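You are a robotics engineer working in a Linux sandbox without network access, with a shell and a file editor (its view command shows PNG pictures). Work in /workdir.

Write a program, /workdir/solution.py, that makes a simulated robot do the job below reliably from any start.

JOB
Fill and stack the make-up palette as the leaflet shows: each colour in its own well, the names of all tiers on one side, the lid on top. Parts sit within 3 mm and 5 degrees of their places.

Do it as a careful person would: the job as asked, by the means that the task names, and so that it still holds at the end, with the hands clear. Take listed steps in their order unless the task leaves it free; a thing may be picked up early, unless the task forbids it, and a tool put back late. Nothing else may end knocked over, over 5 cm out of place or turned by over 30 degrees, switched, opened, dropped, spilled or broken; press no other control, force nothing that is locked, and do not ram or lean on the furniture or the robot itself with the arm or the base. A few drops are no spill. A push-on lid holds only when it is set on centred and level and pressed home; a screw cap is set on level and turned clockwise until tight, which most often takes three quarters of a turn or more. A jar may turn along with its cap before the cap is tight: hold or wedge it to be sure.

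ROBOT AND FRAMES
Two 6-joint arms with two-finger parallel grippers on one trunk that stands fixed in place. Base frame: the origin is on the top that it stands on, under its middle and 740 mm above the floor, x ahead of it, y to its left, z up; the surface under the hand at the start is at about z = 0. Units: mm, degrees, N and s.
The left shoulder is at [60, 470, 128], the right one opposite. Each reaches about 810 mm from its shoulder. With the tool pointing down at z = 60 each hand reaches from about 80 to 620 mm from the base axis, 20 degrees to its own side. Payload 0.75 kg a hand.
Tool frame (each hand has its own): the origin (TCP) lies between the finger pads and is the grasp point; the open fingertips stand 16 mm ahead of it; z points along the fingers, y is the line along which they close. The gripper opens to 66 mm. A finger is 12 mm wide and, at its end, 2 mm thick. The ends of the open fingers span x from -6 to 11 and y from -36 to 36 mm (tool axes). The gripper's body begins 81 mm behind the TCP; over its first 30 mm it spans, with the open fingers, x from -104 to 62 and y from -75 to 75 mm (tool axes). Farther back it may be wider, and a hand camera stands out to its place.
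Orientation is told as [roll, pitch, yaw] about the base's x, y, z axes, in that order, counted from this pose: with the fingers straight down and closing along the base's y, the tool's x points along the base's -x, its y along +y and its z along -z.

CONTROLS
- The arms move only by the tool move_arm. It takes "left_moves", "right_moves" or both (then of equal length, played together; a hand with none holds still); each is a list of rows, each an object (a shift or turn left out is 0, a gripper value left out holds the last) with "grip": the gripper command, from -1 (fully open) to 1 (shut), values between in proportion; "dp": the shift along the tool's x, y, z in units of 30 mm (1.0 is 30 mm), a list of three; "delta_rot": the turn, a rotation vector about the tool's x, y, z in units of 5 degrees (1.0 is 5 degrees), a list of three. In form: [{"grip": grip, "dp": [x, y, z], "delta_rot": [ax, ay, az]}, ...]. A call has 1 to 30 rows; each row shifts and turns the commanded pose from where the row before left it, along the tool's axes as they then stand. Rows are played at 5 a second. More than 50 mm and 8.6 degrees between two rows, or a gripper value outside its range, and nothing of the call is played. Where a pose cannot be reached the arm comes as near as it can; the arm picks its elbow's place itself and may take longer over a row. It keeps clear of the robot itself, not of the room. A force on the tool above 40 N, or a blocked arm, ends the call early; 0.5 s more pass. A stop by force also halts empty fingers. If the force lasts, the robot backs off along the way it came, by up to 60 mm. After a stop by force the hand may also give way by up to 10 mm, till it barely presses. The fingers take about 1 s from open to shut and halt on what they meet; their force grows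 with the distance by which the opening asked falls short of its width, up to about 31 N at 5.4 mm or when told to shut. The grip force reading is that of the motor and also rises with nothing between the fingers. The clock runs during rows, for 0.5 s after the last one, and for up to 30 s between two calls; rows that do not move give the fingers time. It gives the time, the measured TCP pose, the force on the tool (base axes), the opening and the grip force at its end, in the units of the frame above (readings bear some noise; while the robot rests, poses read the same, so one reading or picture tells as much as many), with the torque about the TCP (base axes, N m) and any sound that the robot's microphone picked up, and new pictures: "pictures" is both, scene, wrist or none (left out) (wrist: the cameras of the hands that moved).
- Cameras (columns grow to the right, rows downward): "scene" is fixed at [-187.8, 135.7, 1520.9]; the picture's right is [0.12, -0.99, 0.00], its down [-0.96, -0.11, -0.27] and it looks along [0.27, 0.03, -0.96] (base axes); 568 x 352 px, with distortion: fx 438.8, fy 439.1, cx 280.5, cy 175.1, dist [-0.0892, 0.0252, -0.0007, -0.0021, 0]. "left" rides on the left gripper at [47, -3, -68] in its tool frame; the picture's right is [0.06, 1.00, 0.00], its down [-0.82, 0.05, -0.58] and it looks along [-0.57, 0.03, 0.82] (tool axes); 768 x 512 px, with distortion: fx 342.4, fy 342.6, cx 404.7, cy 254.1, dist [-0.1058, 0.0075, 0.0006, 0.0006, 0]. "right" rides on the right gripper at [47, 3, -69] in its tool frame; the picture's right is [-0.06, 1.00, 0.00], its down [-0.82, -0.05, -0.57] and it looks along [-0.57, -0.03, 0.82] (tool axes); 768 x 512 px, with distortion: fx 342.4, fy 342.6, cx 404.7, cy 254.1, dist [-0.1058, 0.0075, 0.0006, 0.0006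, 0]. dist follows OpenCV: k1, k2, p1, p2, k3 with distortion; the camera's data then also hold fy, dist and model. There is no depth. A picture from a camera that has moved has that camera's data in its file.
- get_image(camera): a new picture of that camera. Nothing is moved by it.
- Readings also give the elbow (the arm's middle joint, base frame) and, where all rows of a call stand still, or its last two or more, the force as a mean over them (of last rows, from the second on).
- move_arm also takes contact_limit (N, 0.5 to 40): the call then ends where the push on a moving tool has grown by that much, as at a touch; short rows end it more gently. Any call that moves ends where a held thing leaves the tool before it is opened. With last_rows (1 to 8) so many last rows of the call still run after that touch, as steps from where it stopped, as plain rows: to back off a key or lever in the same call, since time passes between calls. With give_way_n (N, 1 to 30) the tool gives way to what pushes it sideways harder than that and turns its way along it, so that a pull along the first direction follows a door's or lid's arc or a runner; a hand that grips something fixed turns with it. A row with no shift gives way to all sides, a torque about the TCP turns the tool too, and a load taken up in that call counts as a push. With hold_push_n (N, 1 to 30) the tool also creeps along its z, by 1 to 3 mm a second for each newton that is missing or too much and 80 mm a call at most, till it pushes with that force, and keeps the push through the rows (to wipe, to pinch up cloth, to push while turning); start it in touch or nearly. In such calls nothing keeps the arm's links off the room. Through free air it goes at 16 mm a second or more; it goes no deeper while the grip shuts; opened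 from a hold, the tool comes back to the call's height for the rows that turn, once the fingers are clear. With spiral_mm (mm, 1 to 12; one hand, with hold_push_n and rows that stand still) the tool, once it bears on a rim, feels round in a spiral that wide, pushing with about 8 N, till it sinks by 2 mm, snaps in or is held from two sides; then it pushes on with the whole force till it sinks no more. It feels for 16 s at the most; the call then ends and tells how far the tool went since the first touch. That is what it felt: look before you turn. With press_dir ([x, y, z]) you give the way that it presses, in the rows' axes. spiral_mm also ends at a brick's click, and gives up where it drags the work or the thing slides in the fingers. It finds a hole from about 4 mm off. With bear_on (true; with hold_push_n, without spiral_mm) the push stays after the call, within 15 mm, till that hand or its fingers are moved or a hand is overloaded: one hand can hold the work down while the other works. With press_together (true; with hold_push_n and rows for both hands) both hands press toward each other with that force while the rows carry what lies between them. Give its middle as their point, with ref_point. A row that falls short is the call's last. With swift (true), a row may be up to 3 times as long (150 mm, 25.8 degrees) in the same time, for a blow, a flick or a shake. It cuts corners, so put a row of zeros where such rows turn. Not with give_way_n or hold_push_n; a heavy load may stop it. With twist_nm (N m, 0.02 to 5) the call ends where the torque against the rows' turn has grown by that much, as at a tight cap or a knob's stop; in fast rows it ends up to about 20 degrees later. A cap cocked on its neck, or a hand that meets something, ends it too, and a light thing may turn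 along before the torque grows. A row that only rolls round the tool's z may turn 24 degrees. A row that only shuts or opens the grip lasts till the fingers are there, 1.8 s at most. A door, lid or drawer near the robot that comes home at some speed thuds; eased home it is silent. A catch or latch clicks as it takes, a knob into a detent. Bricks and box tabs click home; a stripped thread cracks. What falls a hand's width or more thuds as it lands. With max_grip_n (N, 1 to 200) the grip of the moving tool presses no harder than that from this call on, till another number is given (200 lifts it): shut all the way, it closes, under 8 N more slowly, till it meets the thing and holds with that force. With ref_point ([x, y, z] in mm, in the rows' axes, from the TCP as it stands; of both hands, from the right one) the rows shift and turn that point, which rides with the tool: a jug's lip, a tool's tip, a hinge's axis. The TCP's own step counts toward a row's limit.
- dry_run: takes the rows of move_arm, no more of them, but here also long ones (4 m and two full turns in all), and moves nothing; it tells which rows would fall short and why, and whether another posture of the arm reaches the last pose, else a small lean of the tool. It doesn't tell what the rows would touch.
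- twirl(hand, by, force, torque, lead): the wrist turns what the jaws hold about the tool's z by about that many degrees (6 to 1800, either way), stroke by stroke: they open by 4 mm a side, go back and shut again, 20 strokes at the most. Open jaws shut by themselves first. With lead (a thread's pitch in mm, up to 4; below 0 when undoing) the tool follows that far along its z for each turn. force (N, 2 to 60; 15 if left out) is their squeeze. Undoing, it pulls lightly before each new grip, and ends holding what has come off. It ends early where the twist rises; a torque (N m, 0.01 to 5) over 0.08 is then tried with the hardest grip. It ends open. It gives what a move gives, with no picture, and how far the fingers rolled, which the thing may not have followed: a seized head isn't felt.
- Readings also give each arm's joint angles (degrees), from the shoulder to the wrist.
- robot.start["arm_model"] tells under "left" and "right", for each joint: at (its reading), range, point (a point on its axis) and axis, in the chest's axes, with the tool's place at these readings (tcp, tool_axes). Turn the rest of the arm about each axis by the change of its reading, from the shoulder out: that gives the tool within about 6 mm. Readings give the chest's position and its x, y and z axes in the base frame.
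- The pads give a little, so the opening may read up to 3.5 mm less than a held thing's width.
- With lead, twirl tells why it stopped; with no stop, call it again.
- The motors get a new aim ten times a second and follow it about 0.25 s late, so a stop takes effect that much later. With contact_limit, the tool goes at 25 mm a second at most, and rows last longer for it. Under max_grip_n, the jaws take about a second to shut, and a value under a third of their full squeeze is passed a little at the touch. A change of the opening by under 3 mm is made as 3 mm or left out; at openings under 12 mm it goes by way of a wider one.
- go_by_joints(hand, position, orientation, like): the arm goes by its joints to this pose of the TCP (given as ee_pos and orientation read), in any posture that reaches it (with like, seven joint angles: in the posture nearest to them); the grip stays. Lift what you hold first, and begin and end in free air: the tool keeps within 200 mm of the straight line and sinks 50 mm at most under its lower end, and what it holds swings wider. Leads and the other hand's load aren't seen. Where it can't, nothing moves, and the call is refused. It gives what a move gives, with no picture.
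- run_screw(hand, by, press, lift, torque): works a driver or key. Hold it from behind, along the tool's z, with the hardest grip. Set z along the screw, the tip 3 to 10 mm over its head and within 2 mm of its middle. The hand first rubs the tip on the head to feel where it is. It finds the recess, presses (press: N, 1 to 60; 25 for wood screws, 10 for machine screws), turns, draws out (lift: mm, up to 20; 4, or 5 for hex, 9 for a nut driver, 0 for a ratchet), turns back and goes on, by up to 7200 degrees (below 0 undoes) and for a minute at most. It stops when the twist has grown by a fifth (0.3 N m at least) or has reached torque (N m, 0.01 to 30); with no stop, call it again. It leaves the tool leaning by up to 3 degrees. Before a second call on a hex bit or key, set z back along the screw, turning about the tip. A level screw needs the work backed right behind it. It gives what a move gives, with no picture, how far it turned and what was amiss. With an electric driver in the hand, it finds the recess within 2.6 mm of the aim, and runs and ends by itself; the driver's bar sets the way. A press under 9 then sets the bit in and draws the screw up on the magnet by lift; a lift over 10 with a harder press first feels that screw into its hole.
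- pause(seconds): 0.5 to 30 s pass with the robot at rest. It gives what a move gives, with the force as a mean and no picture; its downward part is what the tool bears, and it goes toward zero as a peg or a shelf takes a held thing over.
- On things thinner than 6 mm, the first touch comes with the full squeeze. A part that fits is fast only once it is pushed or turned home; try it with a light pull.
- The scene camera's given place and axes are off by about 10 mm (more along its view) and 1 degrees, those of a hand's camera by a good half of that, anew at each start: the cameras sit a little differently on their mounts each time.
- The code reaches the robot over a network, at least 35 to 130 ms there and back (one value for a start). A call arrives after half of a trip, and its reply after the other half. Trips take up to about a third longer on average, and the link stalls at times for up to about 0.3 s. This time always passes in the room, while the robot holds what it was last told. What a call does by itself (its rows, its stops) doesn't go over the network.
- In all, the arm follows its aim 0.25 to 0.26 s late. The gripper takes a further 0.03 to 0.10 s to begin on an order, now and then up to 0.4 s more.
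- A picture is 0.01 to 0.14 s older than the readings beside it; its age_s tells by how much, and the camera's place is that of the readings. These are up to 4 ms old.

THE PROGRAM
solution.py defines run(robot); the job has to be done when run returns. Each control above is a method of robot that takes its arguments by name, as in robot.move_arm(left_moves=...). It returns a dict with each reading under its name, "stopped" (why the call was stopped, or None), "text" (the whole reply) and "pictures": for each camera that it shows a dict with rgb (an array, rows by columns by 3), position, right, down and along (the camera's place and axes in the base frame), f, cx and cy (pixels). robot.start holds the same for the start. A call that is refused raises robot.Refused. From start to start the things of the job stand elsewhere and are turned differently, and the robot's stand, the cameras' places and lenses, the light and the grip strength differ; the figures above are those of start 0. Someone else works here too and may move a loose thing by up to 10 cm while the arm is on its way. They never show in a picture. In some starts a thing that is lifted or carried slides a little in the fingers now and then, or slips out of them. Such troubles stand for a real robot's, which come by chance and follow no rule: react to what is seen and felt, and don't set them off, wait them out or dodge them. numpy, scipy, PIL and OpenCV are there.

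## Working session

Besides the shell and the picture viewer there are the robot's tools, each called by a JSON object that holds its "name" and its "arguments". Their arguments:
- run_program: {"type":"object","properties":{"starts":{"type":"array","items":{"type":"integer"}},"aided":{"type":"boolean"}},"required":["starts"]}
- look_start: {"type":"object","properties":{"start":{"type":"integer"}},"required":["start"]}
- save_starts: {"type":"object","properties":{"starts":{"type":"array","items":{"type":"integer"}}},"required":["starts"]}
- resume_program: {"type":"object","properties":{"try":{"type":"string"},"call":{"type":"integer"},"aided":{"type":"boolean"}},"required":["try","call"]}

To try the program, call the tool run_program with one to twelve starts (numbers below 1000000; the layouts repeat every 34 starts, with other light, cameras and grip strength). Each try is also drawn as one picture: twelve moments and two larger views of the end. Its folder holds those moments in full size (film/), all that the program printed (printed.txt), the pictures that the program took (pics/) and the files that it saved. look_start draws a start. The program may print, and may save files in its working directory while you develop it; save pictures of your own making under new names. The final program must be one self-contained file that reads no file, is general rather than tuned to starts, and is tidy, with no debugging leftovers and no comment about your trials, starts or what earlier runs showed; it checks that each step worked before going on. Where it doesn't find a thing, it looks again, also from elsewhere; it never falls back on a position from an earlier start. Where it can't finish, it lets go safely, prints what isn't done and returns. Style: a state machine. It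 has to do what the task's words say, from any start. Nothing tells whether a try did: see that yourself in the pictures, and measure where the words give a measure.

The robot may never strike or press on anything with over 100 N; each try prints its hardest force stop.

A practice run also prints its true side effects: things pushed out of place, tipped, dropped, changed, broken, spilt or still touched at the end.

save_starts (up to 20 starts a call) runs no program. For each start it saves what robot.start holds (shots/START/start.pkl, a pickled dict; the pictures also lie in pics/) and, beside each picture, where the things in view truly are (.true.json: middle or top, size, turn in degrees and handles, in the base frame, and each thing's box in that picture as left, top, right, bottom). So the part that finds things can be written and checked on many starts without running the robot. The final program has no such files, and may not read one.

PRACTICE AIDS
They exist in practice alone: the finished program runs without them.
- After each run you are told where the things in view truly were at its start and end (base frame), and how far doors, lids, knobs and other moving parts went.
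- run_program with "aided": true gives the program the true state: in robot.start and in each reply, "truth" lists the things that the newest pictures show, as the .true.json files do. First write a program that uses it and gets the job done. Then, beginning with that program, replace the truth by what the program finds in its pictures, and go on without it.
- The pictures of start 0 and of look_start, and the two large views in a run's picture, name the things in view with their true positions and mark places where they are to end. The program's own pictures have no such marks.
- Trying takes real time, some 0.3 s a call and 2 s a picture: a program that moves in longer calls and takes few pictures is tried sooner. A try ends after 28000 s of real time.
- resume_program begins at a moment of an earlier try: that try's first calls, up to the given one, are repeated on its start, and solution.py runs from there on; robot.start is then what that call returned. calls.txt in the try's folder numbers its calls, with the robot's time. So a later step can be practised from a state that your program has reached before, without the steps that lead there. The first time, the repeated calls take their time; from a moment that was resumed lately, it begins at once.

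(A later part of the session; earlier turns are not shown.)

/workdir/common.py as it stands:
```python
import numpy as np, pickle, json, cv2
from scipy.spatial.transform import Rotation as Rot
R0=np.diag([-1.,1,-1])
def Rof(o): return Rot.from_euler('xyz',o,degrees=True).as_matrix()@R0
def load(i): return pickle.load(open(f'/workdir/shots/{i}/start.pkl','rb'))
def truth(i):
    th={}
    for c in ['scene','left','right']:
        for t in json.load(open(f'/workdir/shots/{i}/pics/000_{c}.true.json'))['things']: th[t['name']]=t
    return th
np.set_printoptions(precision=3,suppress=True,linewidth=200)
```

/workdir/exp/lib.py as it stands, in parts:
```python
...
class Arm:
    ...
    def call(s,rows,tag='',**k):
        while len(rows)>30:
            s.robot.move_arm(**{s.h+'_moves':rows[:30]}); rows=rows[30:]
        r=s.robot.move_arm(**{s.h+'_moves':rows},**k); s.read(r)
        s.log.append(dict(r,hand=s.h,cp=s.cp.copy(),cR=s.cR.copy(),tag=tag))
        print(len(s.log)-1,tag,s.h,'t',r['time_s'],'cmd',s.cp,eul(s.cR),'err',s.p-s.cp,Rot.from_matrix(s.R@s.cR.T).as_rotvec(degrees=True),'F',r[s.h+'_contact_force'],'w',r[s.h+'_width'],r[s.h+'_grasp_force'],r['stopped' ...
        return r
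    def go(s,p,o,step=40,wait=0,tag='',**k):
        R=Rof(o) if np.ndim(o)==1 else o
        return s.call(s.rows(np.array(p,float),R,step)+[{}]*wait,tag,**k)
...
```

View /workdir/v/a.png

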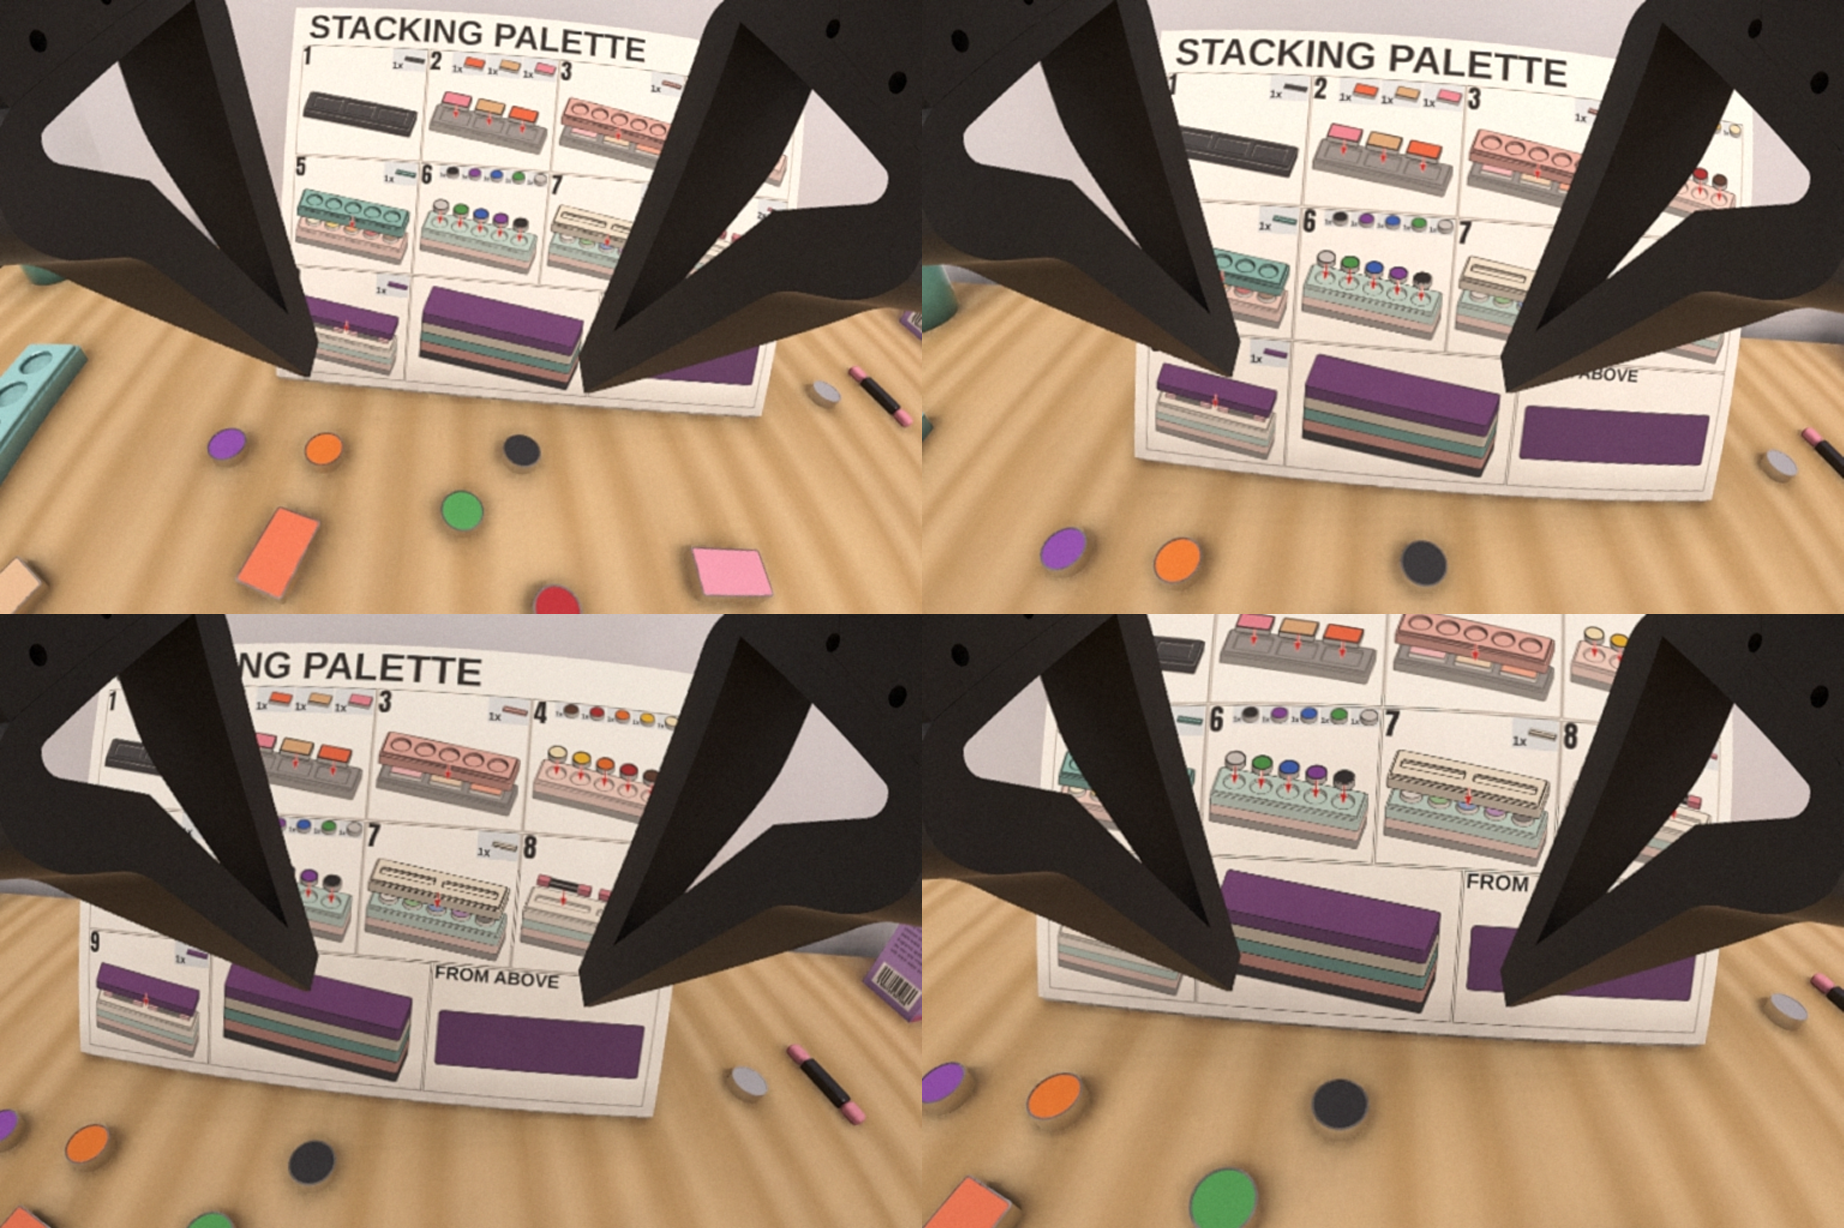

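View /workdir/v/b.png

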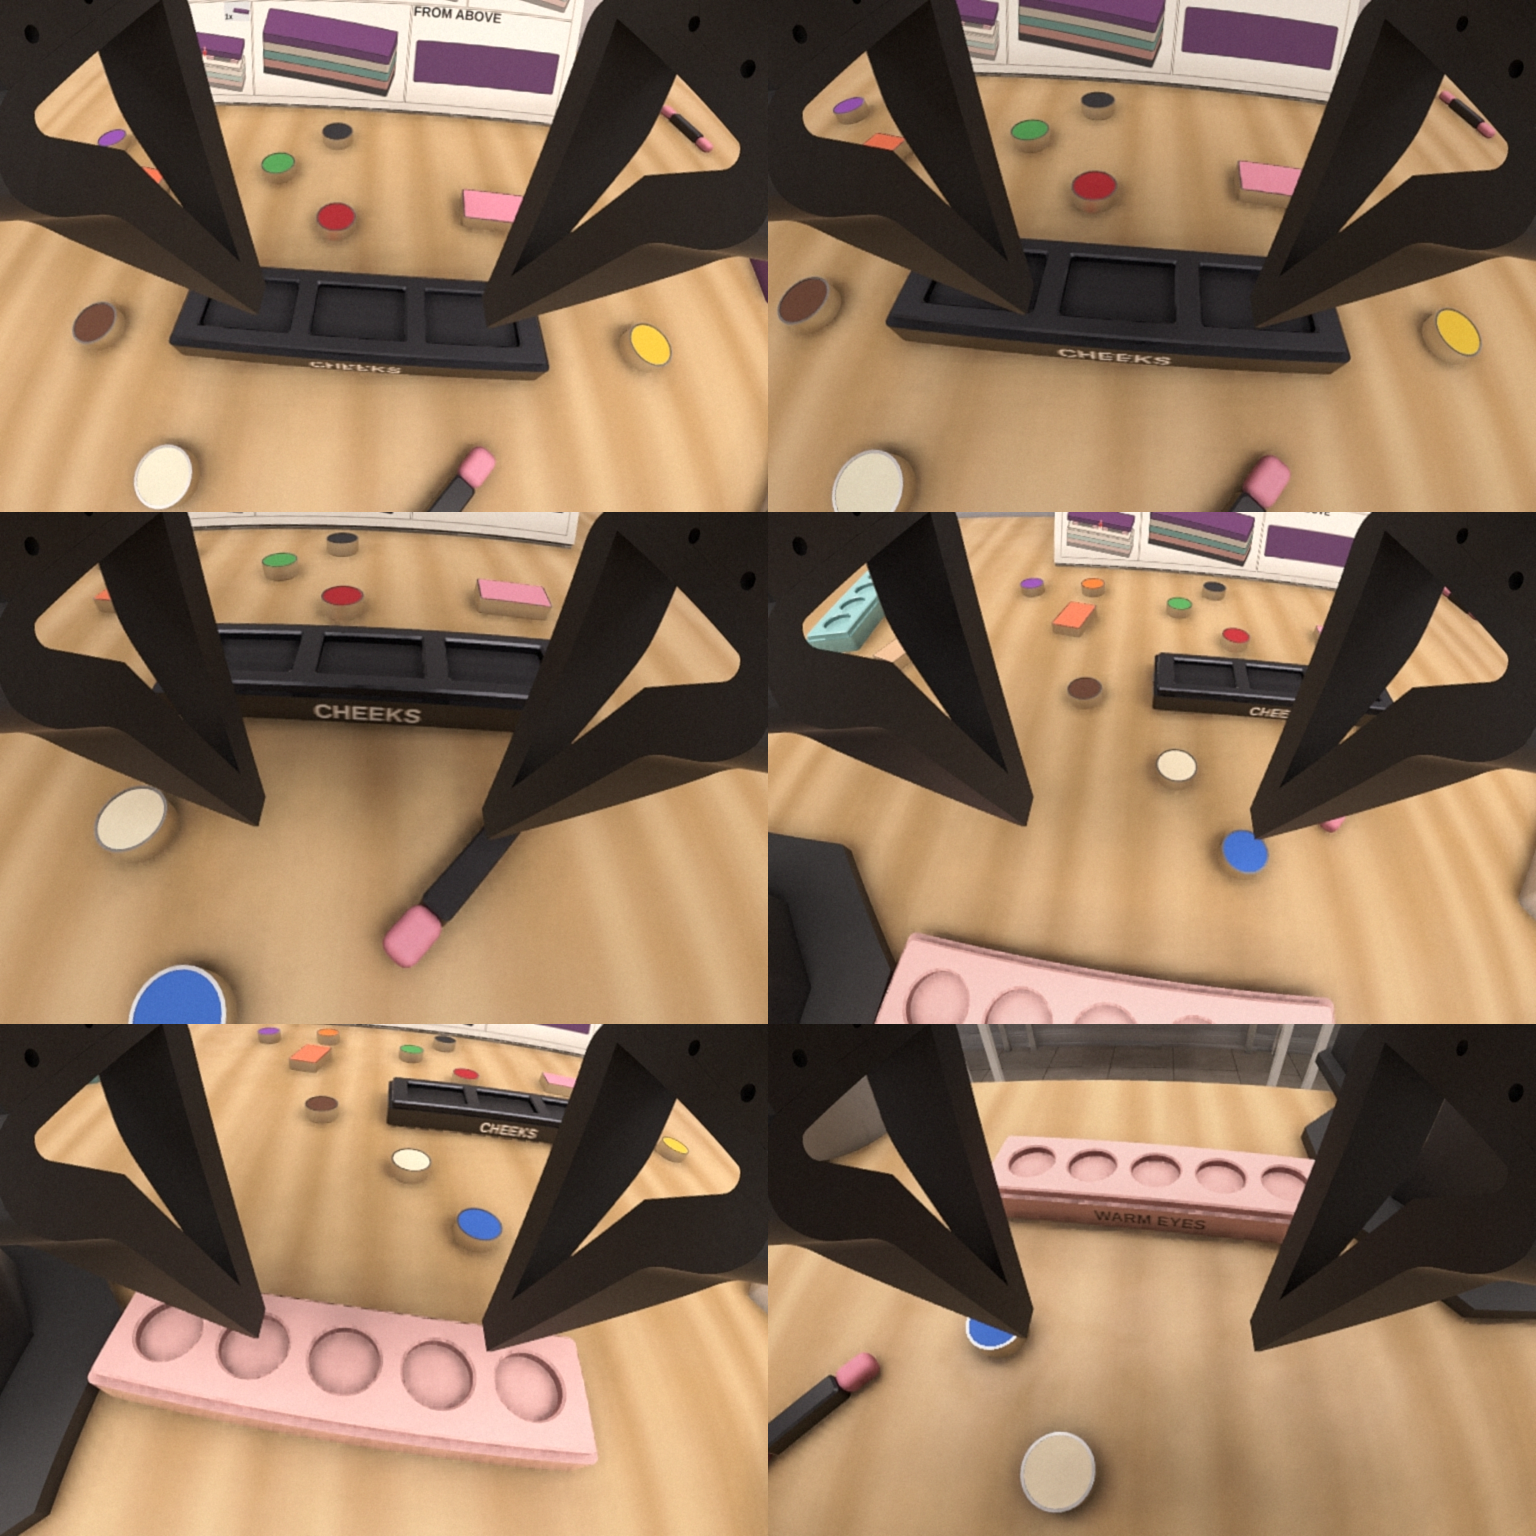

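View /workdir/runs/004_start0/film.png

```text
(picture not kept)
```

```bash
cd /workdir; cat >> common.py <<'EOF'
def Kof(c): return np.array([[c['f'],0,c['cx']],[0,c['fy'],c['cy']],[0,0,1.]])
def Rc(c): return np.array([c['right'],c['down'],c['along']]).T
def proj(c,P):
    P=np.asarray(P,float); Q=(P.reshape(-1,3)-c['position'])@Rc(c)
    return cv2.projectPoints(Q,np.zeros(3),np.zeros(3),Kof(c),np.array(c['dist']))[0].reshape(P.shape[:-1]+(2,))
def topview(c,z=10,x=(750,-100),y=(700,-700),s=1.0):
    Y,X=np.meshgrid(np.arange(y[0],y[1],-s),np.arange(x[0],x[1],-s))
    uv=proj(c,np.stack([X,Y,X*0+z],-1)).astype(np.float32)
    return cv2.remap(np.ascontiguousarray(c['rgb'][...,::-1]),uv[...,0],uv[...,1],cv2.INTER_CUBIC)
EOF
python3 -c "
from common import *
L=pickle.load(open('runs/004_start0/log.pkl','rb'))
im=topview(L[-1]['pictures']['scene'],z=15)
for x in range(0,800,100): cv2.line(im,(0,750-x),(1400,750-x),(255,0,0),1); cv2.putText(im,str(x),(0,750-x),0,0.5,(0,0,255))
for y in range(-600,700,100): cv2.line(im,(700-y,0),(700-y,850),(255,0,0),1); cv2.putText(im,str(y),(700-y,20),0,0.5,(0,0,255))
cv2.imwrite('v/a.png',im)
for i in range(34):
    th=truth(i); s=''
    for n,t in th.items():
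        x,y,_=t['centre']; r=np.hypot(x-60,470-abs(y))
        if r>575 or r<200: s+=f' {n[:9]}({x:.0f},{y:.0f}) {r:.0f};'
    print(i,s)
"
```

```text
0  silver ey(580,-124) 625;
1  pink pale(208,392) 167; silver ey(604,-143) 635; purple ey(138,319) 170;
2  pink blus(520,47) 625; yellow ey(613,-223) 606; green eye(430,-14) 587; black eye(489,-48) 602;
3  yellow ey(648,-108) 690; silver ey(554,-157) 585; blue eyes(567,-102) 626;
4  beige blu(456,2) 613;
5  orange bl(526,78) 609; green eye(613,200) 615; purple ey(428,8) 591;
6  beige blu(483,2) 631; silver ey(406,6) 579;
7  beige blu(498,-85) 583;
8  pink blus(465,53) 581; pink pale(125,288) 193;
9  pink pale(207,384) 170; cream eye(77,326) 145;
10  orange ey(565,90) 632; red eyesh(496,16) 629;
11  pink blus(513,-31) 631; black eye(410,3) 584;
12  orange bl(481,40) 602; pink pale(241,433) 185;
13  cream eye(186,364) 165;
14  pink blus(455,-38) 585; orange bl(467,25) 603;
15  yellow ey(492,-39) 610; brown eye(528,-127) 580; green eye(179,316) 195;
16 
17  cream eye(85,349) 124; red eyesh(564,-192) 576;
18  brown eye(174,323) 186;
19  orange ey(494,1) 639;
20  pink blus(436,-32) 577;
21  orange bl(88,283) 189; pink pale(225,402) 178;
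22  pink pale(228,409) 179; yellow ey(504,-80) 591;
23  pink pale(138,286) 200; yellow ey(527,83) 607;
24  pink blus(497,-79) 586; orange bl(490,55) 598; silver ey(612,-285) 582;
25  beige blu(518,23) 640;
26  yellow ey(512,-70) 604; red eyesh(518,53) 619;
27  orange ey(468,62) 577; purple ey(560,184) 576;
28  beige blu(470,-40) 594; green eye(165,314) 188;
29  beige blu(483,58) 590;
30 
31  beige blu(483,70) 582;
32  silver ey(601,-258) 581;
33  beige blu(488,77) 581; brown eye(461,-3) 616; black eye(395,0) 577;
```

View /workdir/v/a.png

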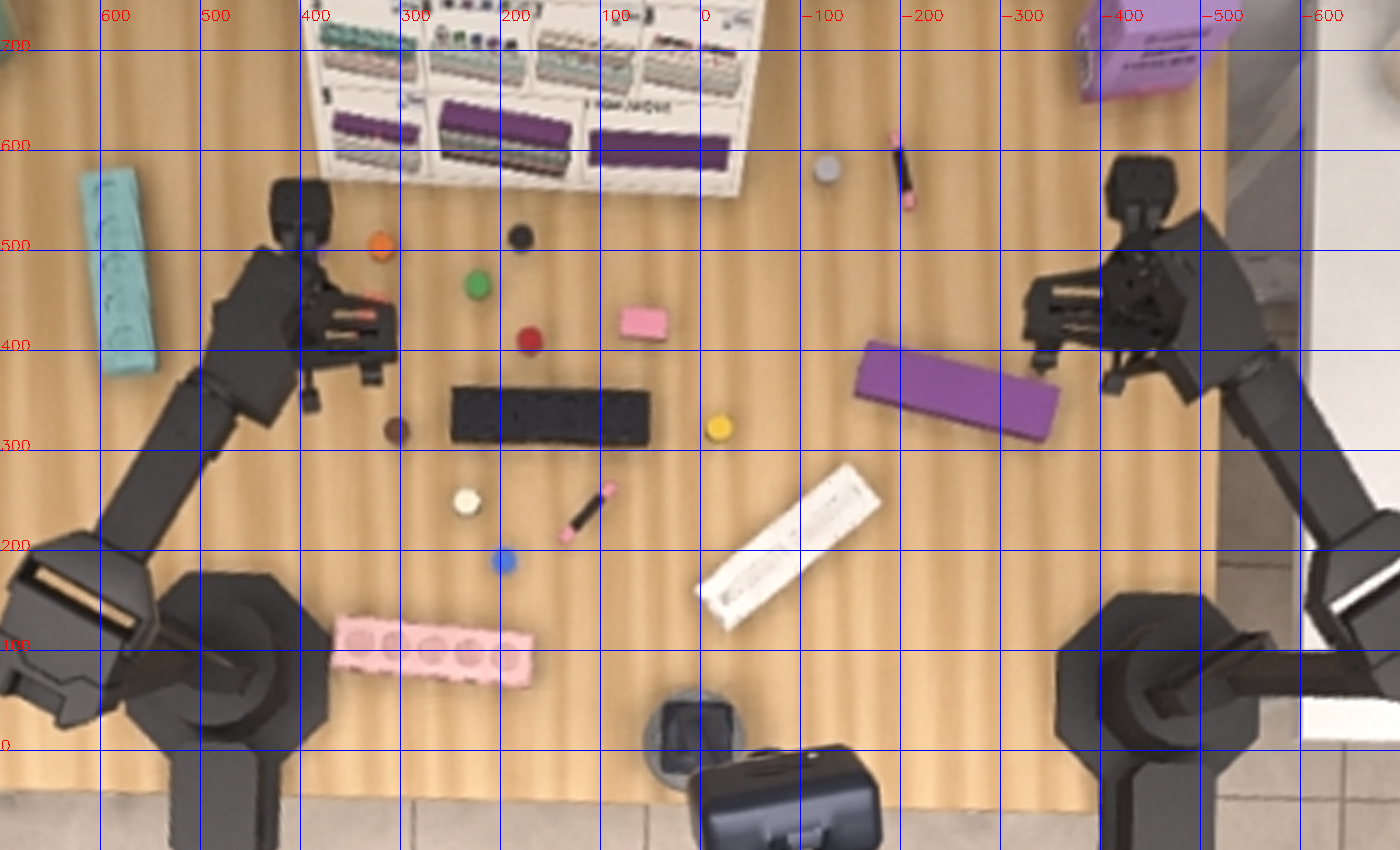

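```bash
cd /workdir; cat exp/lib.py > solution.py; cat >> solution.py <<'EOF'
def around(A,c,yaw,back,z,pitch=0,side=0,tag=''):
    d=np.array([np.cos(np.radians(yaw)),np.sin(np.radians(yaw))]); n=np.array([-d[1],d[0]])
    xy=np.array(c)+d*back+n*side
    A.go([xy[0],xy[1],z],[0,pitch,yaw],pictures='wrist',wait=1,tag=tag)
def run(robot):
    log=[dict(robot.start,tag='start')]
    L,Rr=Arm(robot,'left',log),Arm(robot,'right',log)
    L.go([300,400,220],[0,0,0])
    for yaw,back,z,p in [(38,45,130,0),(38,45,70,0),(38,-60,60,0),(128,45,70,0),(128,-20,70,0),(218,45,70,0),(218,-60,60,0),(128,0,120,0)]:
        around(Rr,(193,-92),yaw,back,z,p,tag='white')
    for yaw,back,z,p in [(165,45,120,0),(165,-60,60,0),(75,45,80,0),(-15,45,70,0),(-15,-60,60,0)]:
        around(Rr,(350,-262),yaw,back,z,p,tag='lid')
    Rr.go([300,-350,200],[0,0,0])
    for g in [-0.5,0,0.5,1,-1]:
        Rr.call([{'grip':g}],pictures='wrist',tag='fing')
    for yaw,back,z,p in [(0,45,130,0),(0,45,70,0),(0,-20,70,0),(-90,45,70,0),(-90,-20,70,0),(-180,45,80,0),(-180,-60,60,0),(-90,0,120,0)]:
        around(L,(325,150),yaw,back,z,p,tag='base')
    for yaw,back,z,p in [(-50,45,60,0),(-50,45,40,0),(-50,-40,40,0),(-140,45,40,0),(-140,-40,40,0)]:
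        around(L,(228,108),yaw,back,z,p,tag='appl')
    L.go([200,250,100],[0,0,-90])
    for yaw,back,z,p in [(-4,45,130,0),(-4,45,70,0),(-94,45,70,0),(-184,-20,70,0),(-184,-60,60,0)]:
        around(L,(87,263),yaw,back,z,p,tag='pink')
    L.go([300,350,120],[0,0,-90])
    for yaw,back,z,p in [(-82,45,130,0),(-82,45,70,0),(-82,-60,60,0),(8,45,70,0),(8,-20,70,0),(98,45,80,0),(98,-60,60,0)]:
        around(L,(459,585),yaw,back,z,p,tag='teal')
    L.go([350,400,120],[0,0,0])
    for yaw,back,z,p in [(-13,45,60,0),(-13,45,40,0),(-13,-30,40,0)]:
        around(L,(421,332),yaw,back,z,p,tag='blush')
    for yaw,back,z,p in [(-13,45,60,0),(-13,45,40,0),(-13,-30,40,0)]:
        around(L,(308,304),yaw,back,z,p,tag='pan')
    for g in [-0.5,0,0.5,1,-1]:
        L.call([{'grip':g}],pictures='wrist',tag='fing')
    pickle.dump(log,open('log.pkl','wb'))
EOF
```

```text
(no output)
```

{"name": "run_program", "arguments": {"starts": [0], "aided": true}}

```text
start 0: the program ran to its end; ended at 111 s after 59 calls; force stops 0; side effects: none; picture: runs/005_start0/film.png
truly, at the start (base frame, mm): palette base middle [325.0, 150.0, 11.0], turned -90.0 degrees; pink blush pan middle [421.0, 58.0, 5.0], turned -94.0 degrees; beige blush pan middle [358.0, 487.0, 5.0], turned -21.0 degrees; orange blush pan middle [421.0, 332.0, 5.0], turned -13.0 degrees; pink palette tier middle [87.0, 263.0, 11.0], turned 86.0 degrees; cream eyeshadow pan middle [238.0, 232.0, 6.0], turned -121.0 degrees; yellow eyeshadow pan middle [318.0, -20.0, 6.0], turned 106.0 degrees; orange eyeshadow pan middle [492.0, 323.0, 6.0], turned 14.0 degrees; red eyeshadow pan middle [401.0, 172.0, 6.0], turned 44.0 degrees; brown eyeshadow pan middle [308.0, 304.0, 6.0], turned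 -12.0 degrees; teal palette tier middle [459.0, 585.0, 11.0], turned -172.0 degrees; silver eyeshadow pan middle [580.0, -124.0, 6.0], turned 35.0 degrees; green eyeshadow pan middle [456.0, 225.0, 6.0], turned -2.0 degrees; blue eyeshadow pan middle [180.0, 194.0, 6.0], turned -141.0 degrees; purple eyeshadow pan middle [487.0, 394.0, 6.0], turned 154.0 degrees; black eyeshadow pan middle [504.0, 183.0, 6.0], turned -21.0 degrees
truly, at the end (base frame, mm): palette base middle [325.0, 150.0, 11.0], turned -90.0 degrees; pink blush pan middle [421.0, 58.0, 5.0], turned -94.0 degrees; beige blush pan middle [358.0, 487.0, 5.0], turned -21.0 degrees; orange blush pan middle [421.0, 332.0, 5.0], turned -13.0 degrees; pink palette tier middle [87.0, 263.0, 11.0], turned 86.0 degrees; cream eyeshadow pan middle [238.0, 232.0, 6.0], turned -121.0 degrees; yellow eyeshadow pan middle [318.0, -20.0, 6.0], turned 106.0 degrees; orange eyeshadow pan middle [492.0, 323.0, 6.0], turned 14.0 degrees; red eyeshadow pan middle [401.0, 172.0, 6.0], turned 44.0 degrees; brown eyeshadow pan middle [308.0, 304.0, 6.0], turned -12.0 degrees; teal palette tier middle [459.0, 585.0, 11.0], turned -172.0 degrees; silver eyeshadow pan middle [580.0, -124.0, 6.0], turned 35.0 degrees; green eyeshadow pan middle [456.0, 225.0, 6.0], turned -2.0 degrees; blue eyeshadow pan middle [180.0, 194.0, 6.0], turned -141.0 degrees; purple eyeshadow pan middle [487.0, 394.0, 6.0], turned 154.0 degrees; black eyeshadow pan middle [504.0, 183.0, 6.0], turned -21.0 degrees
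0.   0. -82.] err [ 0.64 -1.04  4.6 ] [-0.33 -0.55 -0.1 ] F [1.6, 0.4, 2.8] w 66.0 0.0 None
43 teal left t 85.4 cmd [450.65 644.42  60.  ] [  0.   0. -82.] err [-0.35 -1.52 -1.3 ] [-0.4  -0.05 -0.2 ] F [-5.8, -2.6, -0.2] w 66.0 0.0 None
44 teal left t 88.7 cmd [503.56 591.26  70.  ] [0. 0. 8.] err [-1.46  0.14 -0.4 ] [-0.38 -0.15 -0.1 ] F [-7.8, -1.5, -0.7] w 66.0 0.1 None
45 teal left t 89.9 cmd [439.19 582.22  70.  ] [0. 0. 8.] err [ -0.19  -2.12 -11.2 ] [-0.91  1.49 -0.19] F [7.0, 2.0, -1.5] w 66.0 0.1 None
46 teal left t 93.1 cmd [452.74 629.56  80.  ] [ 0.  0. 98.] err [-0.14 -3.46 -1.5 ] [-0.59 -0.08 -0.5 ] F [-5.9, -2.2, -0.3] w 66.0 0.2 None
47 teal left t 94.5 cmd [467.35 525.58  60.  ] [ 0.  0. 98.] err [ 1.85  0.42 -2.3 ] [-0.62  0.12 -0.1 ] F [1.9, 0.2, 1.2] w 66.0 0.1 None
48  left t 97.7 cmd [350. 400. 120.] [-0.  0.  0.] err [ 2.8  1.1 -5.8] [-0.   0.6  0.4] F [6.5, -0.8, -0.9] w 66.0 0.0 None
49 blush left t 99.4 cmd [464.85 321.88  60.  ] [  0.   0. -13.] err [-2.55  0.92 -0.3 ] [-0.12 -0.08  0.3 ] F [-6.7, 2.6, -0.6] w 66.0 0.1 None
50 blush left t 100.4 cmd [464.85 321.88  40.  ] [  0.   0. -13.] err [ 1.65 -0.68  3.5 ] [-0.28 -0.35  0.3 ] F [0.4, -0.9, 3.3] w 66.0 0.0 None
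51 blush left t 101.6 cmd [391.77 338.75  40.  ] [  0.   0. -13.] err [  0.53   2.45 -10.7 ] [ 0.43  1.44 -0.  ] F [6.4, -2.0, -1.3] w 66.0 0.1 None
52 pan left t 102.8 cmd [351.85 293.88  60.  ] [  0.   0. -13.] err [ 0.75  0.92 -8.5 ] [0.3  0.85 0.1 ] F [6.2, -2.7, -2.3] w 66.0 0.1 None
53 pan left t 103.9 cmd [351.85 293.88  40.  ] [  0.   0. -13.] err [ 2.65 -0.28  4.2 ] [-0.4  -0.42  0.1 ] F [1.1, 0.0, 3.3] w 66.0 0.1 None
54 pan left t 105.1 cmd [278.77 310.75  40.  ] [  0.   0. -13.] err [ 0.33  1.85 -6.7 ] [0.52 0.91 0.2 ] F [5.6, -3.3, -0.2] w 66.0 0.1 None
55 fing left t 106.1 cmd [278.77 310.75  40.  ] [  0.   0. -13.] err [ 0.23  2.25 -6.3 ] [0.59 0.79 0.3 ] F [5.0, -2.6, -1.4] w 49.9 0.1 None
56 fing left t 107.2 cmd [278.77 310.75  40.  ] [  0.   0. -13.] err [ 0.03  1.95 -6.3 ] [ 0.77  0.64 -0.1 ] F [3.8, -2.8, -1.1] w 33.0 0.1 None
57 fing left t 108.2 cmd [278.77 310.75  40.  ] [  0.   0. -13.] err [-0.17  1.85 -6.4 ] [0.84 0.53 0.1 ] F [4.9, -2.7, -1.8] w 16.9 0.0 None
58 fing left t 109.2 cmd [278.77 310.75  40.  ] [  0.   0. -13.] err [-0.67  1.25 -6.8 ] [ 0.57  0.69 -0.  ] F [4.0, -2.9, -1.9] w 0.0 24.1 None
59 fing left t 111.2 cmd [278.77 310.75  40.  ] [  0.   0. -13.] err [-0.37  1.75 -6.7 ] [0.74 0.55 0.1 ] F [-1.8, 0.7, 0.8] w 66.0 0.0 None
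```

```bash
cd /workdir; cat >> common.py <<'EOF'
def pic(l): return l['pictures'][l['hand']]
def bgr(c): return np.ascontiguousarray(c['rgb'][...,::-1])
def montage(ims,n,path,rot=True,s=1.0):
    ims=[cv2.rotate(i,cv2.ROTATE_180) if rot else i for i in ims]
    if s!=1: ims=[cv2.resize(i,None,fx=s,fy=s,interpolation=cv2.INTER_AREA if s<1 else cv2.INTER_CUBIC) for i in ims]
    while len(ims)%n: ims.append(ims[0]*0)
    cv2.imwrite(path,np.vstack([np.hstack(ims[j:j+n]) for j in range(0,len(ims),n)]))
EOF
python3 -c "
from common import *
L=pickle.load(open('runs/005_start0/log.pkl','rb'))
print([(i,l['tag']) for i,l in enumerate(L)])
montage([bgr(pic(L[i])) for i in (3,4,5,6,11,12)],2,'v/a.png')
montage([bgr(pic(L[i])) for i in (22,24,30,31,53,50)],2,'v/b.png')
"
```

```text
[(0, 'start'), (1, ''), (2, 'white'), (3, 'white'), (4, 'white'), (5, 'white'), (6, 'white'), (7, 'white'), (8, 'white'), (9, 'white'), (10, 'lid'), (11, 'lid'), (12, 'lid'), (13, 'lid'), (14, 'lid'), (15, ''), (16, 'fing'), (17, 'fing'), (18, 'fing'), (19, 'fing'), (20, 'fing'), (21, 'base'), (22, 'base'), (23, 'base'), (24, 'base'), (25, 'base'), (26, 'base'), (27, 'base'), (28, 'base'), (29, 'appl'), (30, 'appl'), (31, 'appl'), (32, 'appl'), (33, 'appl'), (34, ''), (35, 'pink'), (36, 'pink'), (37, 'pink'), (38, 'pink'), (39, 'pink'), (40, ''), (41, 'teal'), (42, 'teal'), (43, 'teal'), (44, 'teal'), (45, 'teal'), (46, 'teal'), (47, 'teal'), (48, ''), (49, 'blush'), (50, 'blush'), (51, 'blush'), (52, 'pan'), (53, 'pan'), (54, 'pan'), (55, 'fing'), (56, 'fing'), (57, 'fing'), (58, 'fing'), (59, 'fing')]
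```

View /workdir/v/a.png

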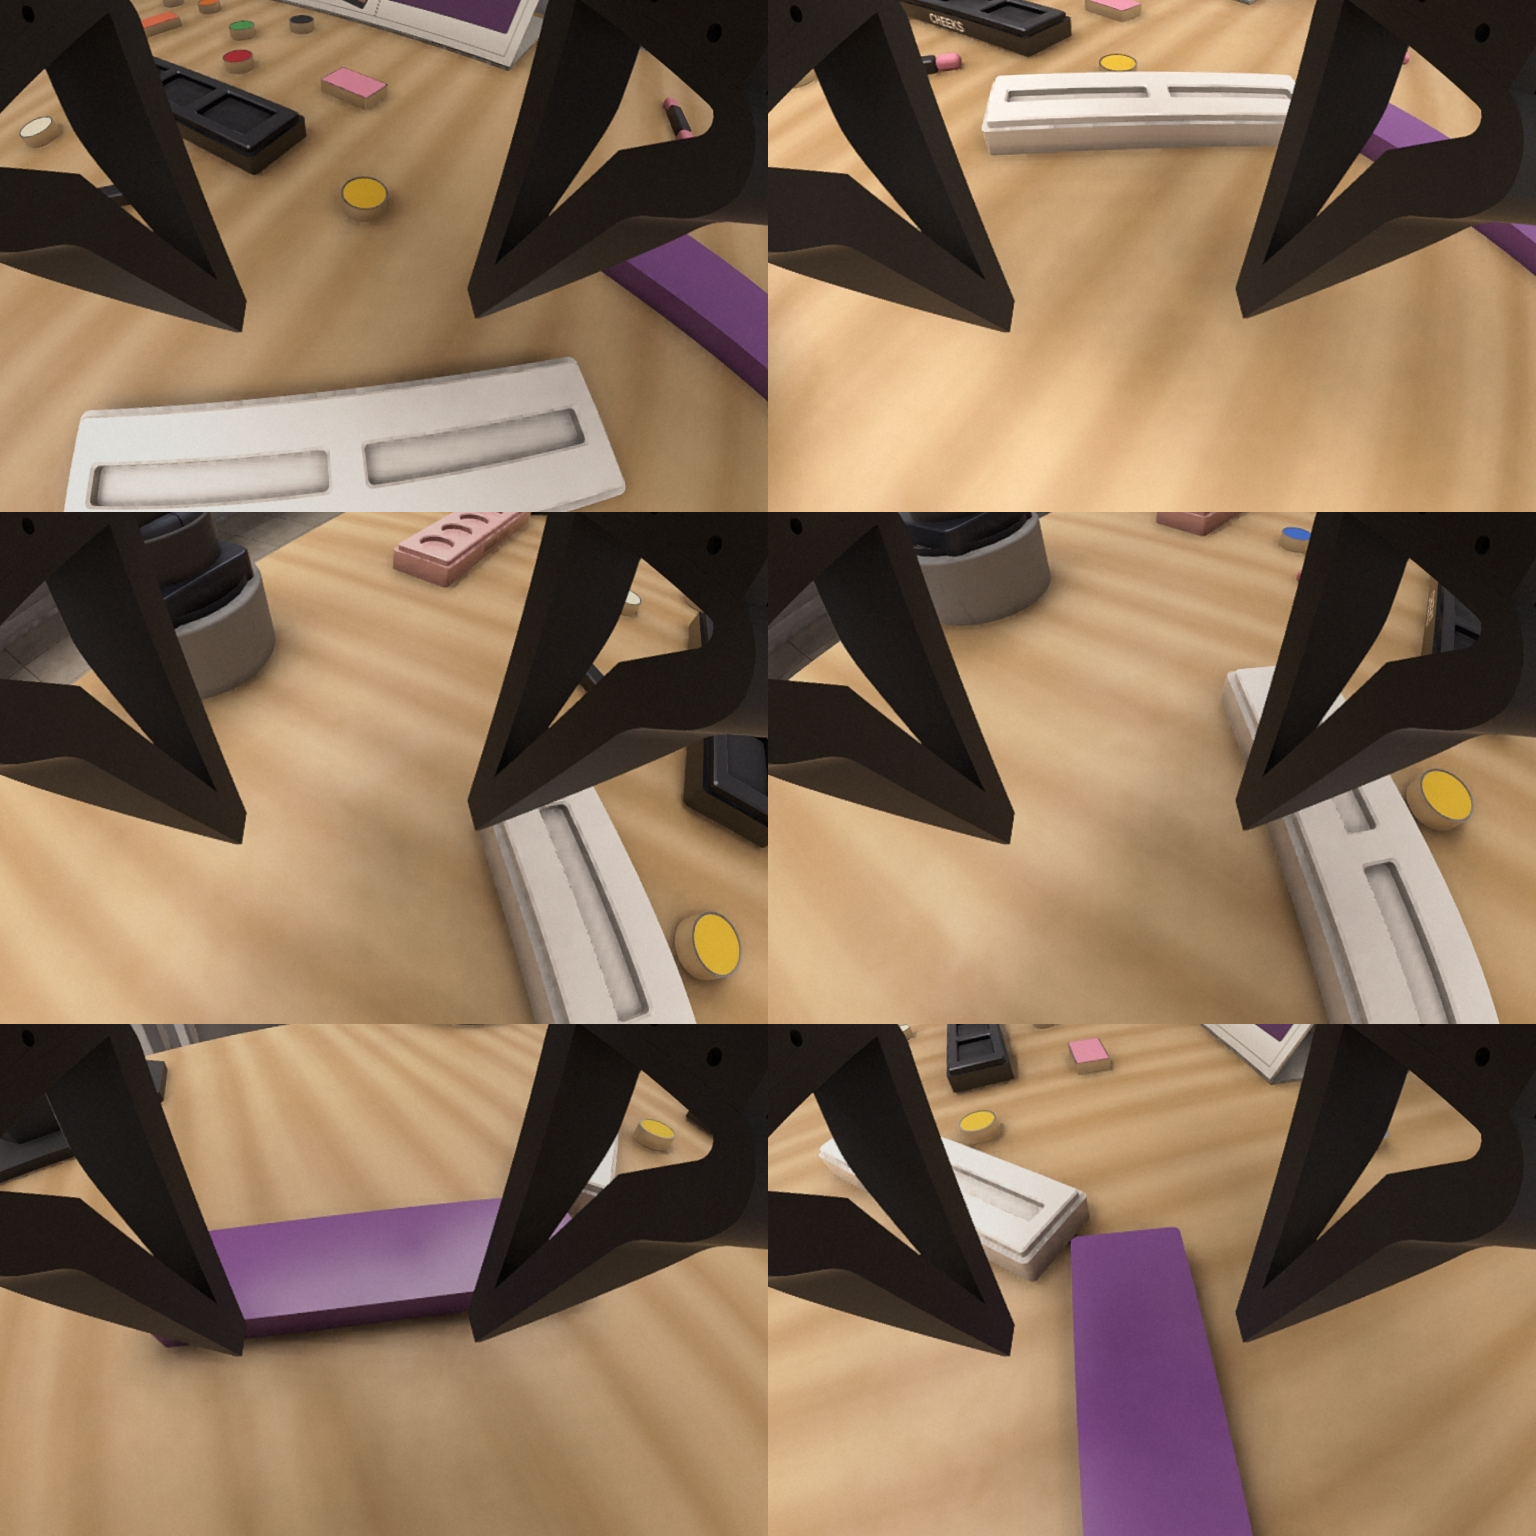

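View /workdir/v/b.png

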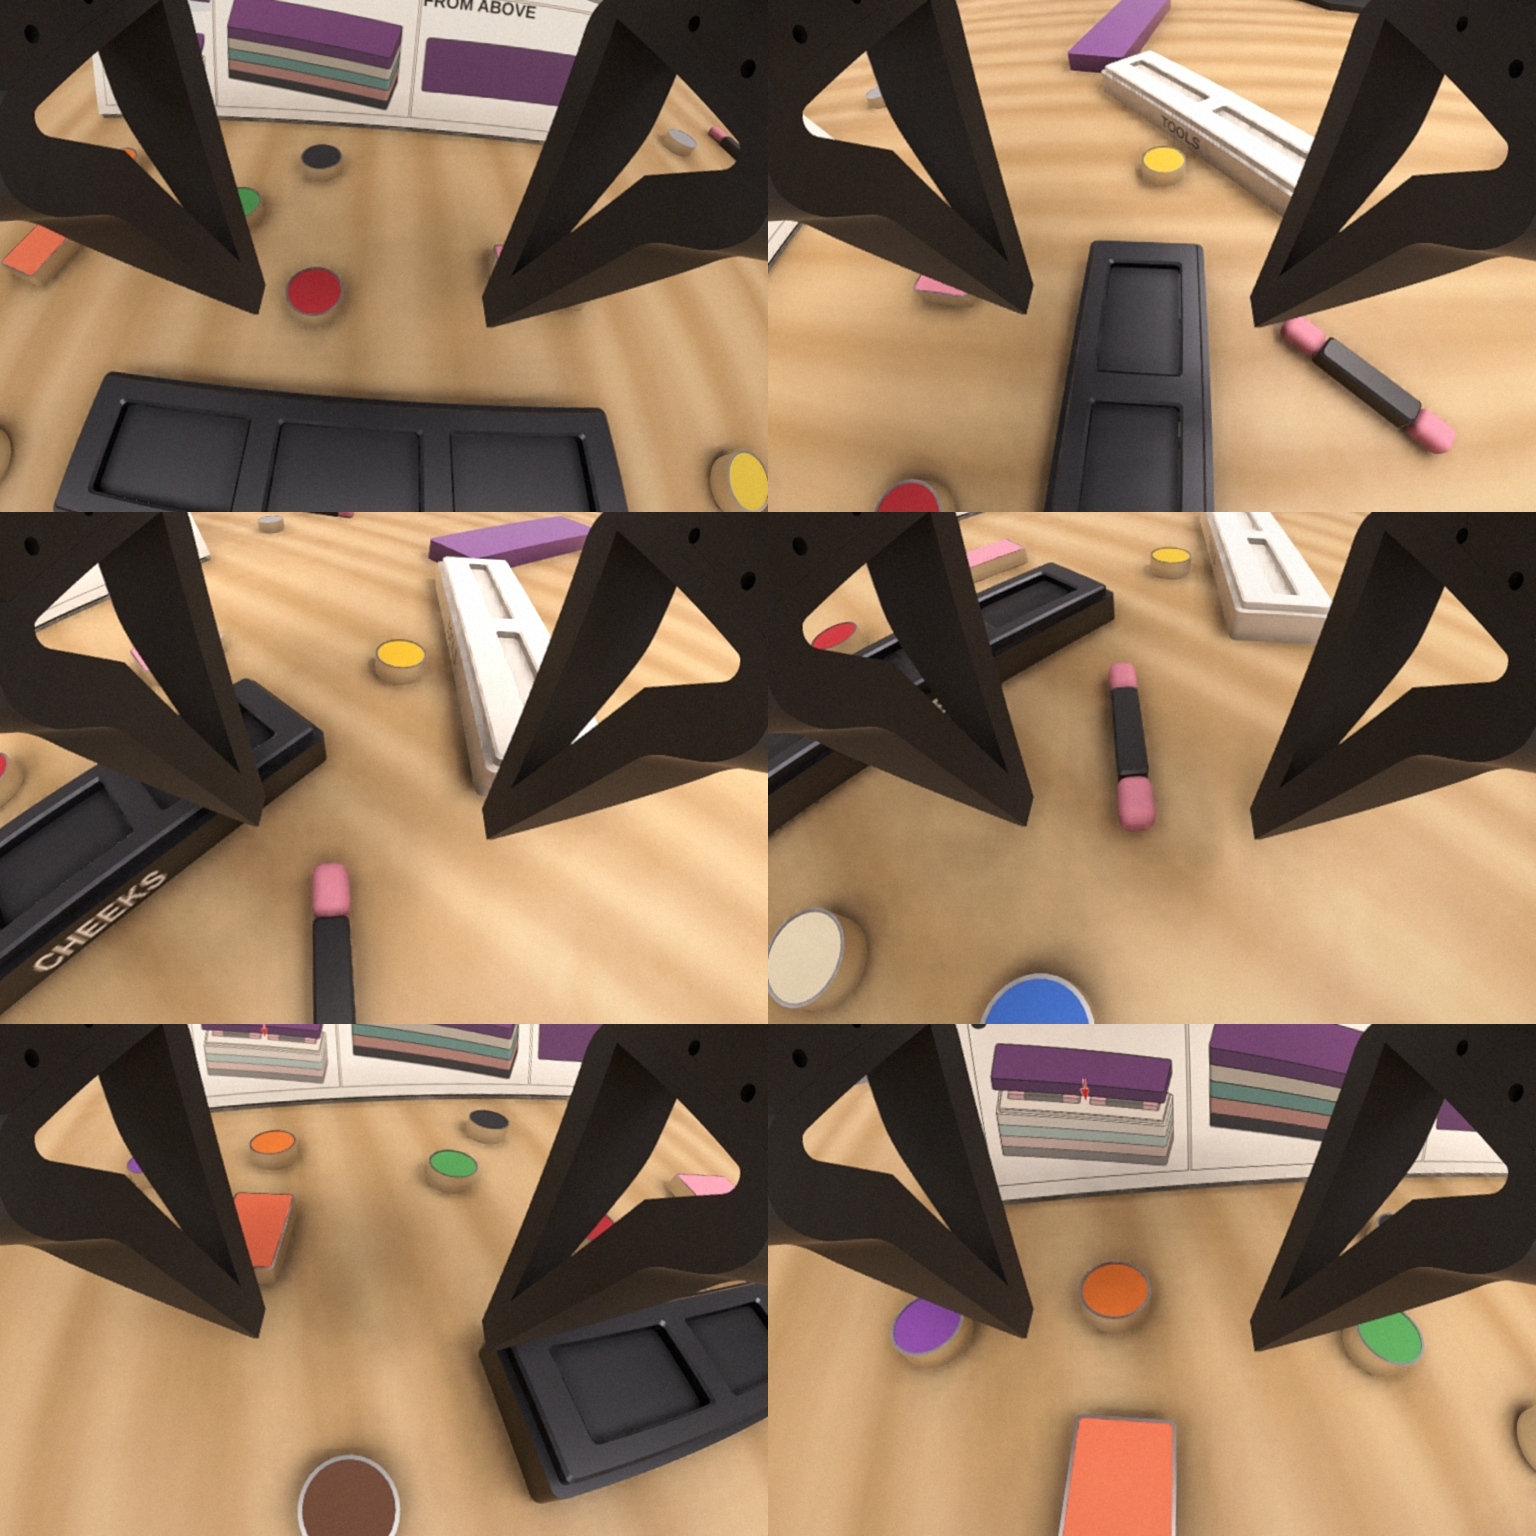

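```bash
cd /workdir; sed -n 1,14p runs/005_start0/printed.txt | cut -c1-170; python3 -c "
from common import *
L=pickle.load(open('runs/005_start0/log.pkl','rb'))
print(L[5]['text'])
for i in (4,5,6,7,8,9,26,38): print(L[i][L[i]['hand']+'_joint angles'], [x for x in L[i]['text'].split('\n') if not x.startswith(('left_','right_','chest','time'))])
"
```

```text
1  left t 1.2 cmd [300. 400. 220.] [-0.  0.  0.] err [ 1.4 -3.2 -0.1] [ 0.3  0.9 -0. ] F [5.4, -1.9, 2.9] w 66.0 0.0 None
2 white right t 3.1 cmd [228.46 -64.3  130.  ] [ 0.  0. 38.] err [ 1.14 -0.9  -6.9 ] [-0.89  0.32 -0.2 ] F [2.4, 5.3, -1.3] w 66.0 0.1 None
3 white right t 4.3 cmd [228.46 -64.3   70.  ] [ 0.  0. 38.] err [1.54 1.3  9.4 ] [ 0.87 -0.46  0.1 ] F [0.7, 1.4, 3.2] w 66.0 0.1 None
4 white right t 5.7 cmd [ 145.72 -128.94   60.  ] [ 0.  0. 38.] err [ 1.48  0.34 -3.6 ] [-0.64  0.01  0.  ] F [2.5, 5.7, -0.8] w 66.0 0.1 None
5 white right t 9.0 cmd [165.3  -56.54  70.  ] [  0.   0. 128.] err [-0.3  -1.36  4.2 ] [ 0.57 -0.57 -0.2 ] F [-2.3, -6.8, -1.1] w 66.0 0.1 None
6 white right t 10.2 cmd [ 205.31 -107.76   70.  ] [  0.   0. 128.] err [-0.41 -0.94 -6.  ] [-0.8  -0.12 -0.  ] F [2.9, 6.7, -0.5] w 66.0 0.0 None
7 white right t 13.6 cmd [ 157.54 -119.7    70.  ] [   0.    0. -142.] err [ 1.16  0.9  -4.5 ] [-0.4  -0.31 -0.4 ] F [1.9, 5.8, -1.0] w 66.0 0.1 None
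8 white right t 15.0 cmd [240.28 -55.06  60.  ] [   0.    0. -142.] err [-0.48 -1.64  6.1 ] [ 0.31 -0.39  0.1 ] F [-3.3, -6.3, -1.0] w 66.0 0.0 None
9 white right t 18.2 cmd [193. -92. 120.] [  0.   0. 128.] err [ 1.6  2.8 -5.5] [-0.36 -0.03  0.4 ] F [3.2, 6.4, 0.0] w 66.0 0.1 None
10 lid right t 20.1 cmd [ 306.53 -250.35  120.  ] [  0.   0. 165.] err [ 0.47 -0.45 -4.  ] [ 0.06  0.61 -0.2 ] F [4.1, 4.7, 0.7] w 66.0 0.0 None
11 lid right t 21.7 cmd [ 407.96 -277.53   60.  ] [  0.   0. 165.] err [-1.36  0.73  1.1 ] [ 0.46  0.19 -0.  ] F [-6.7, -2.5, 0.3] w 66.0 0.1 None
12 lid right t 24.9 cmd [ 361.65 -218.53   80.  ] [ 0.  0. 75.] err [-1.85 -2.07 -8.5 ] [-0.2   1.19  0.2 ] F [2.9, 1.4, -2.5] w 66.0 0.0 None
13 lid right t 28.1 cmd [ 393.47 -273.65   70.  ] [  0.   0. -15.] err [-1.27  3.25 -3.8 ] [0.47 1.01 0.6 ] F [4.9, 2.8, -1.0] w 66.0 0.1 None
14 lid right t 29.6 cmd [ 292.04 -246.47   60.  ] [  0.   0. -15.] err [ 0.26 -1.33 -1.5 ] [ 0.33  0.84 -0.  ] F [5.1, 3.5, 0.2] w 66.0 0.1 None
time_s: 9.0
left_ee_pos: [300.1, 398.7, 218.2]
left_orientation: [0.3, 0.9, 0.1]
left_contact_force: [2.9, -1.8, 1.1]
left_wrist_torque: [0.03, 0.12, -0.01]
left_width: 66.0
left_grasp_force: 0.0
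left_joint angles: [16.6, -19.8, 0.0, 112.2, -0.1, 88.6, 16.6]
left_elbow: [15.9, 483.0, 430.0]
right_ee_pos: [165.0, -57.9, 74.2]
right_orientation: [-0.8, -0.1, 127.8]
right_contact_force: [-2.3, -6.8, -1.1]
right_wrist_torque: [0.16, 0.0, -0.01]
right_width: 66.0
right_grasp_force: 0.1
right_joint angles: [75.9, 17.8, 0.0, 96.1, -0.5, 65.4, -51.7]
right_elbow: [95.9, -326.0, 394.9]
right joints allow a turn about the tool's z of: [220.0, -120.0]
chest position: [0.1, -0.0, 128.1]
chest axes: [[1.0, 0.0, 0.0], [0.0, 1.0, 0.0], [0.0, 0.0, 1.0]]
[75.8, 8.1, 0.0, 114.3, -0.1, 58.2, 37.8] ["right joints allow a turn about the tool's z of: [130.0, -210.0]"]
[75.9, 17.8, 0.0, 96.1, -0.5, 65.4, -51.7] ["right joints allow a turn about the tool's z of: [220.0, -120.0]"]
[68.4, 13.4, 0.0, 105.0, -0.5, 62.3, -59.5] ["right joints allow a turn about the tool's z of: [230.0, -110.0]"]
[74.5, 9.0, 0.0, 110.9, -0.4, 60.3, -143.0] ["right joints allow a turn about the tool's z of: [310.0, -30.0]"]
[66.6, 23.0, 0.0, 89.6, -0.2, 66.9, -151.4] ["right joints allow a turn about the tool's z of: [320.0, -20.0]"]
[70.6, 12.0, 0.0, 96.5, -0.3, 71.9, -57.7] ["right joints allow a turn about the tool's z of: [230.0, -110.0]"]
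[55.5, 13.1, 0.0, 104.2, -0.7, 64.0, -123.7] ["left joints allow a turn about the tool's z of: [50.0, -300.0]"]
[77.4, -17.4, 0.0, 140.8, -0.9, 57.2, -106.1] ["left joints allow a turn about the tool's z of: [70.0, -280.0]"]
```

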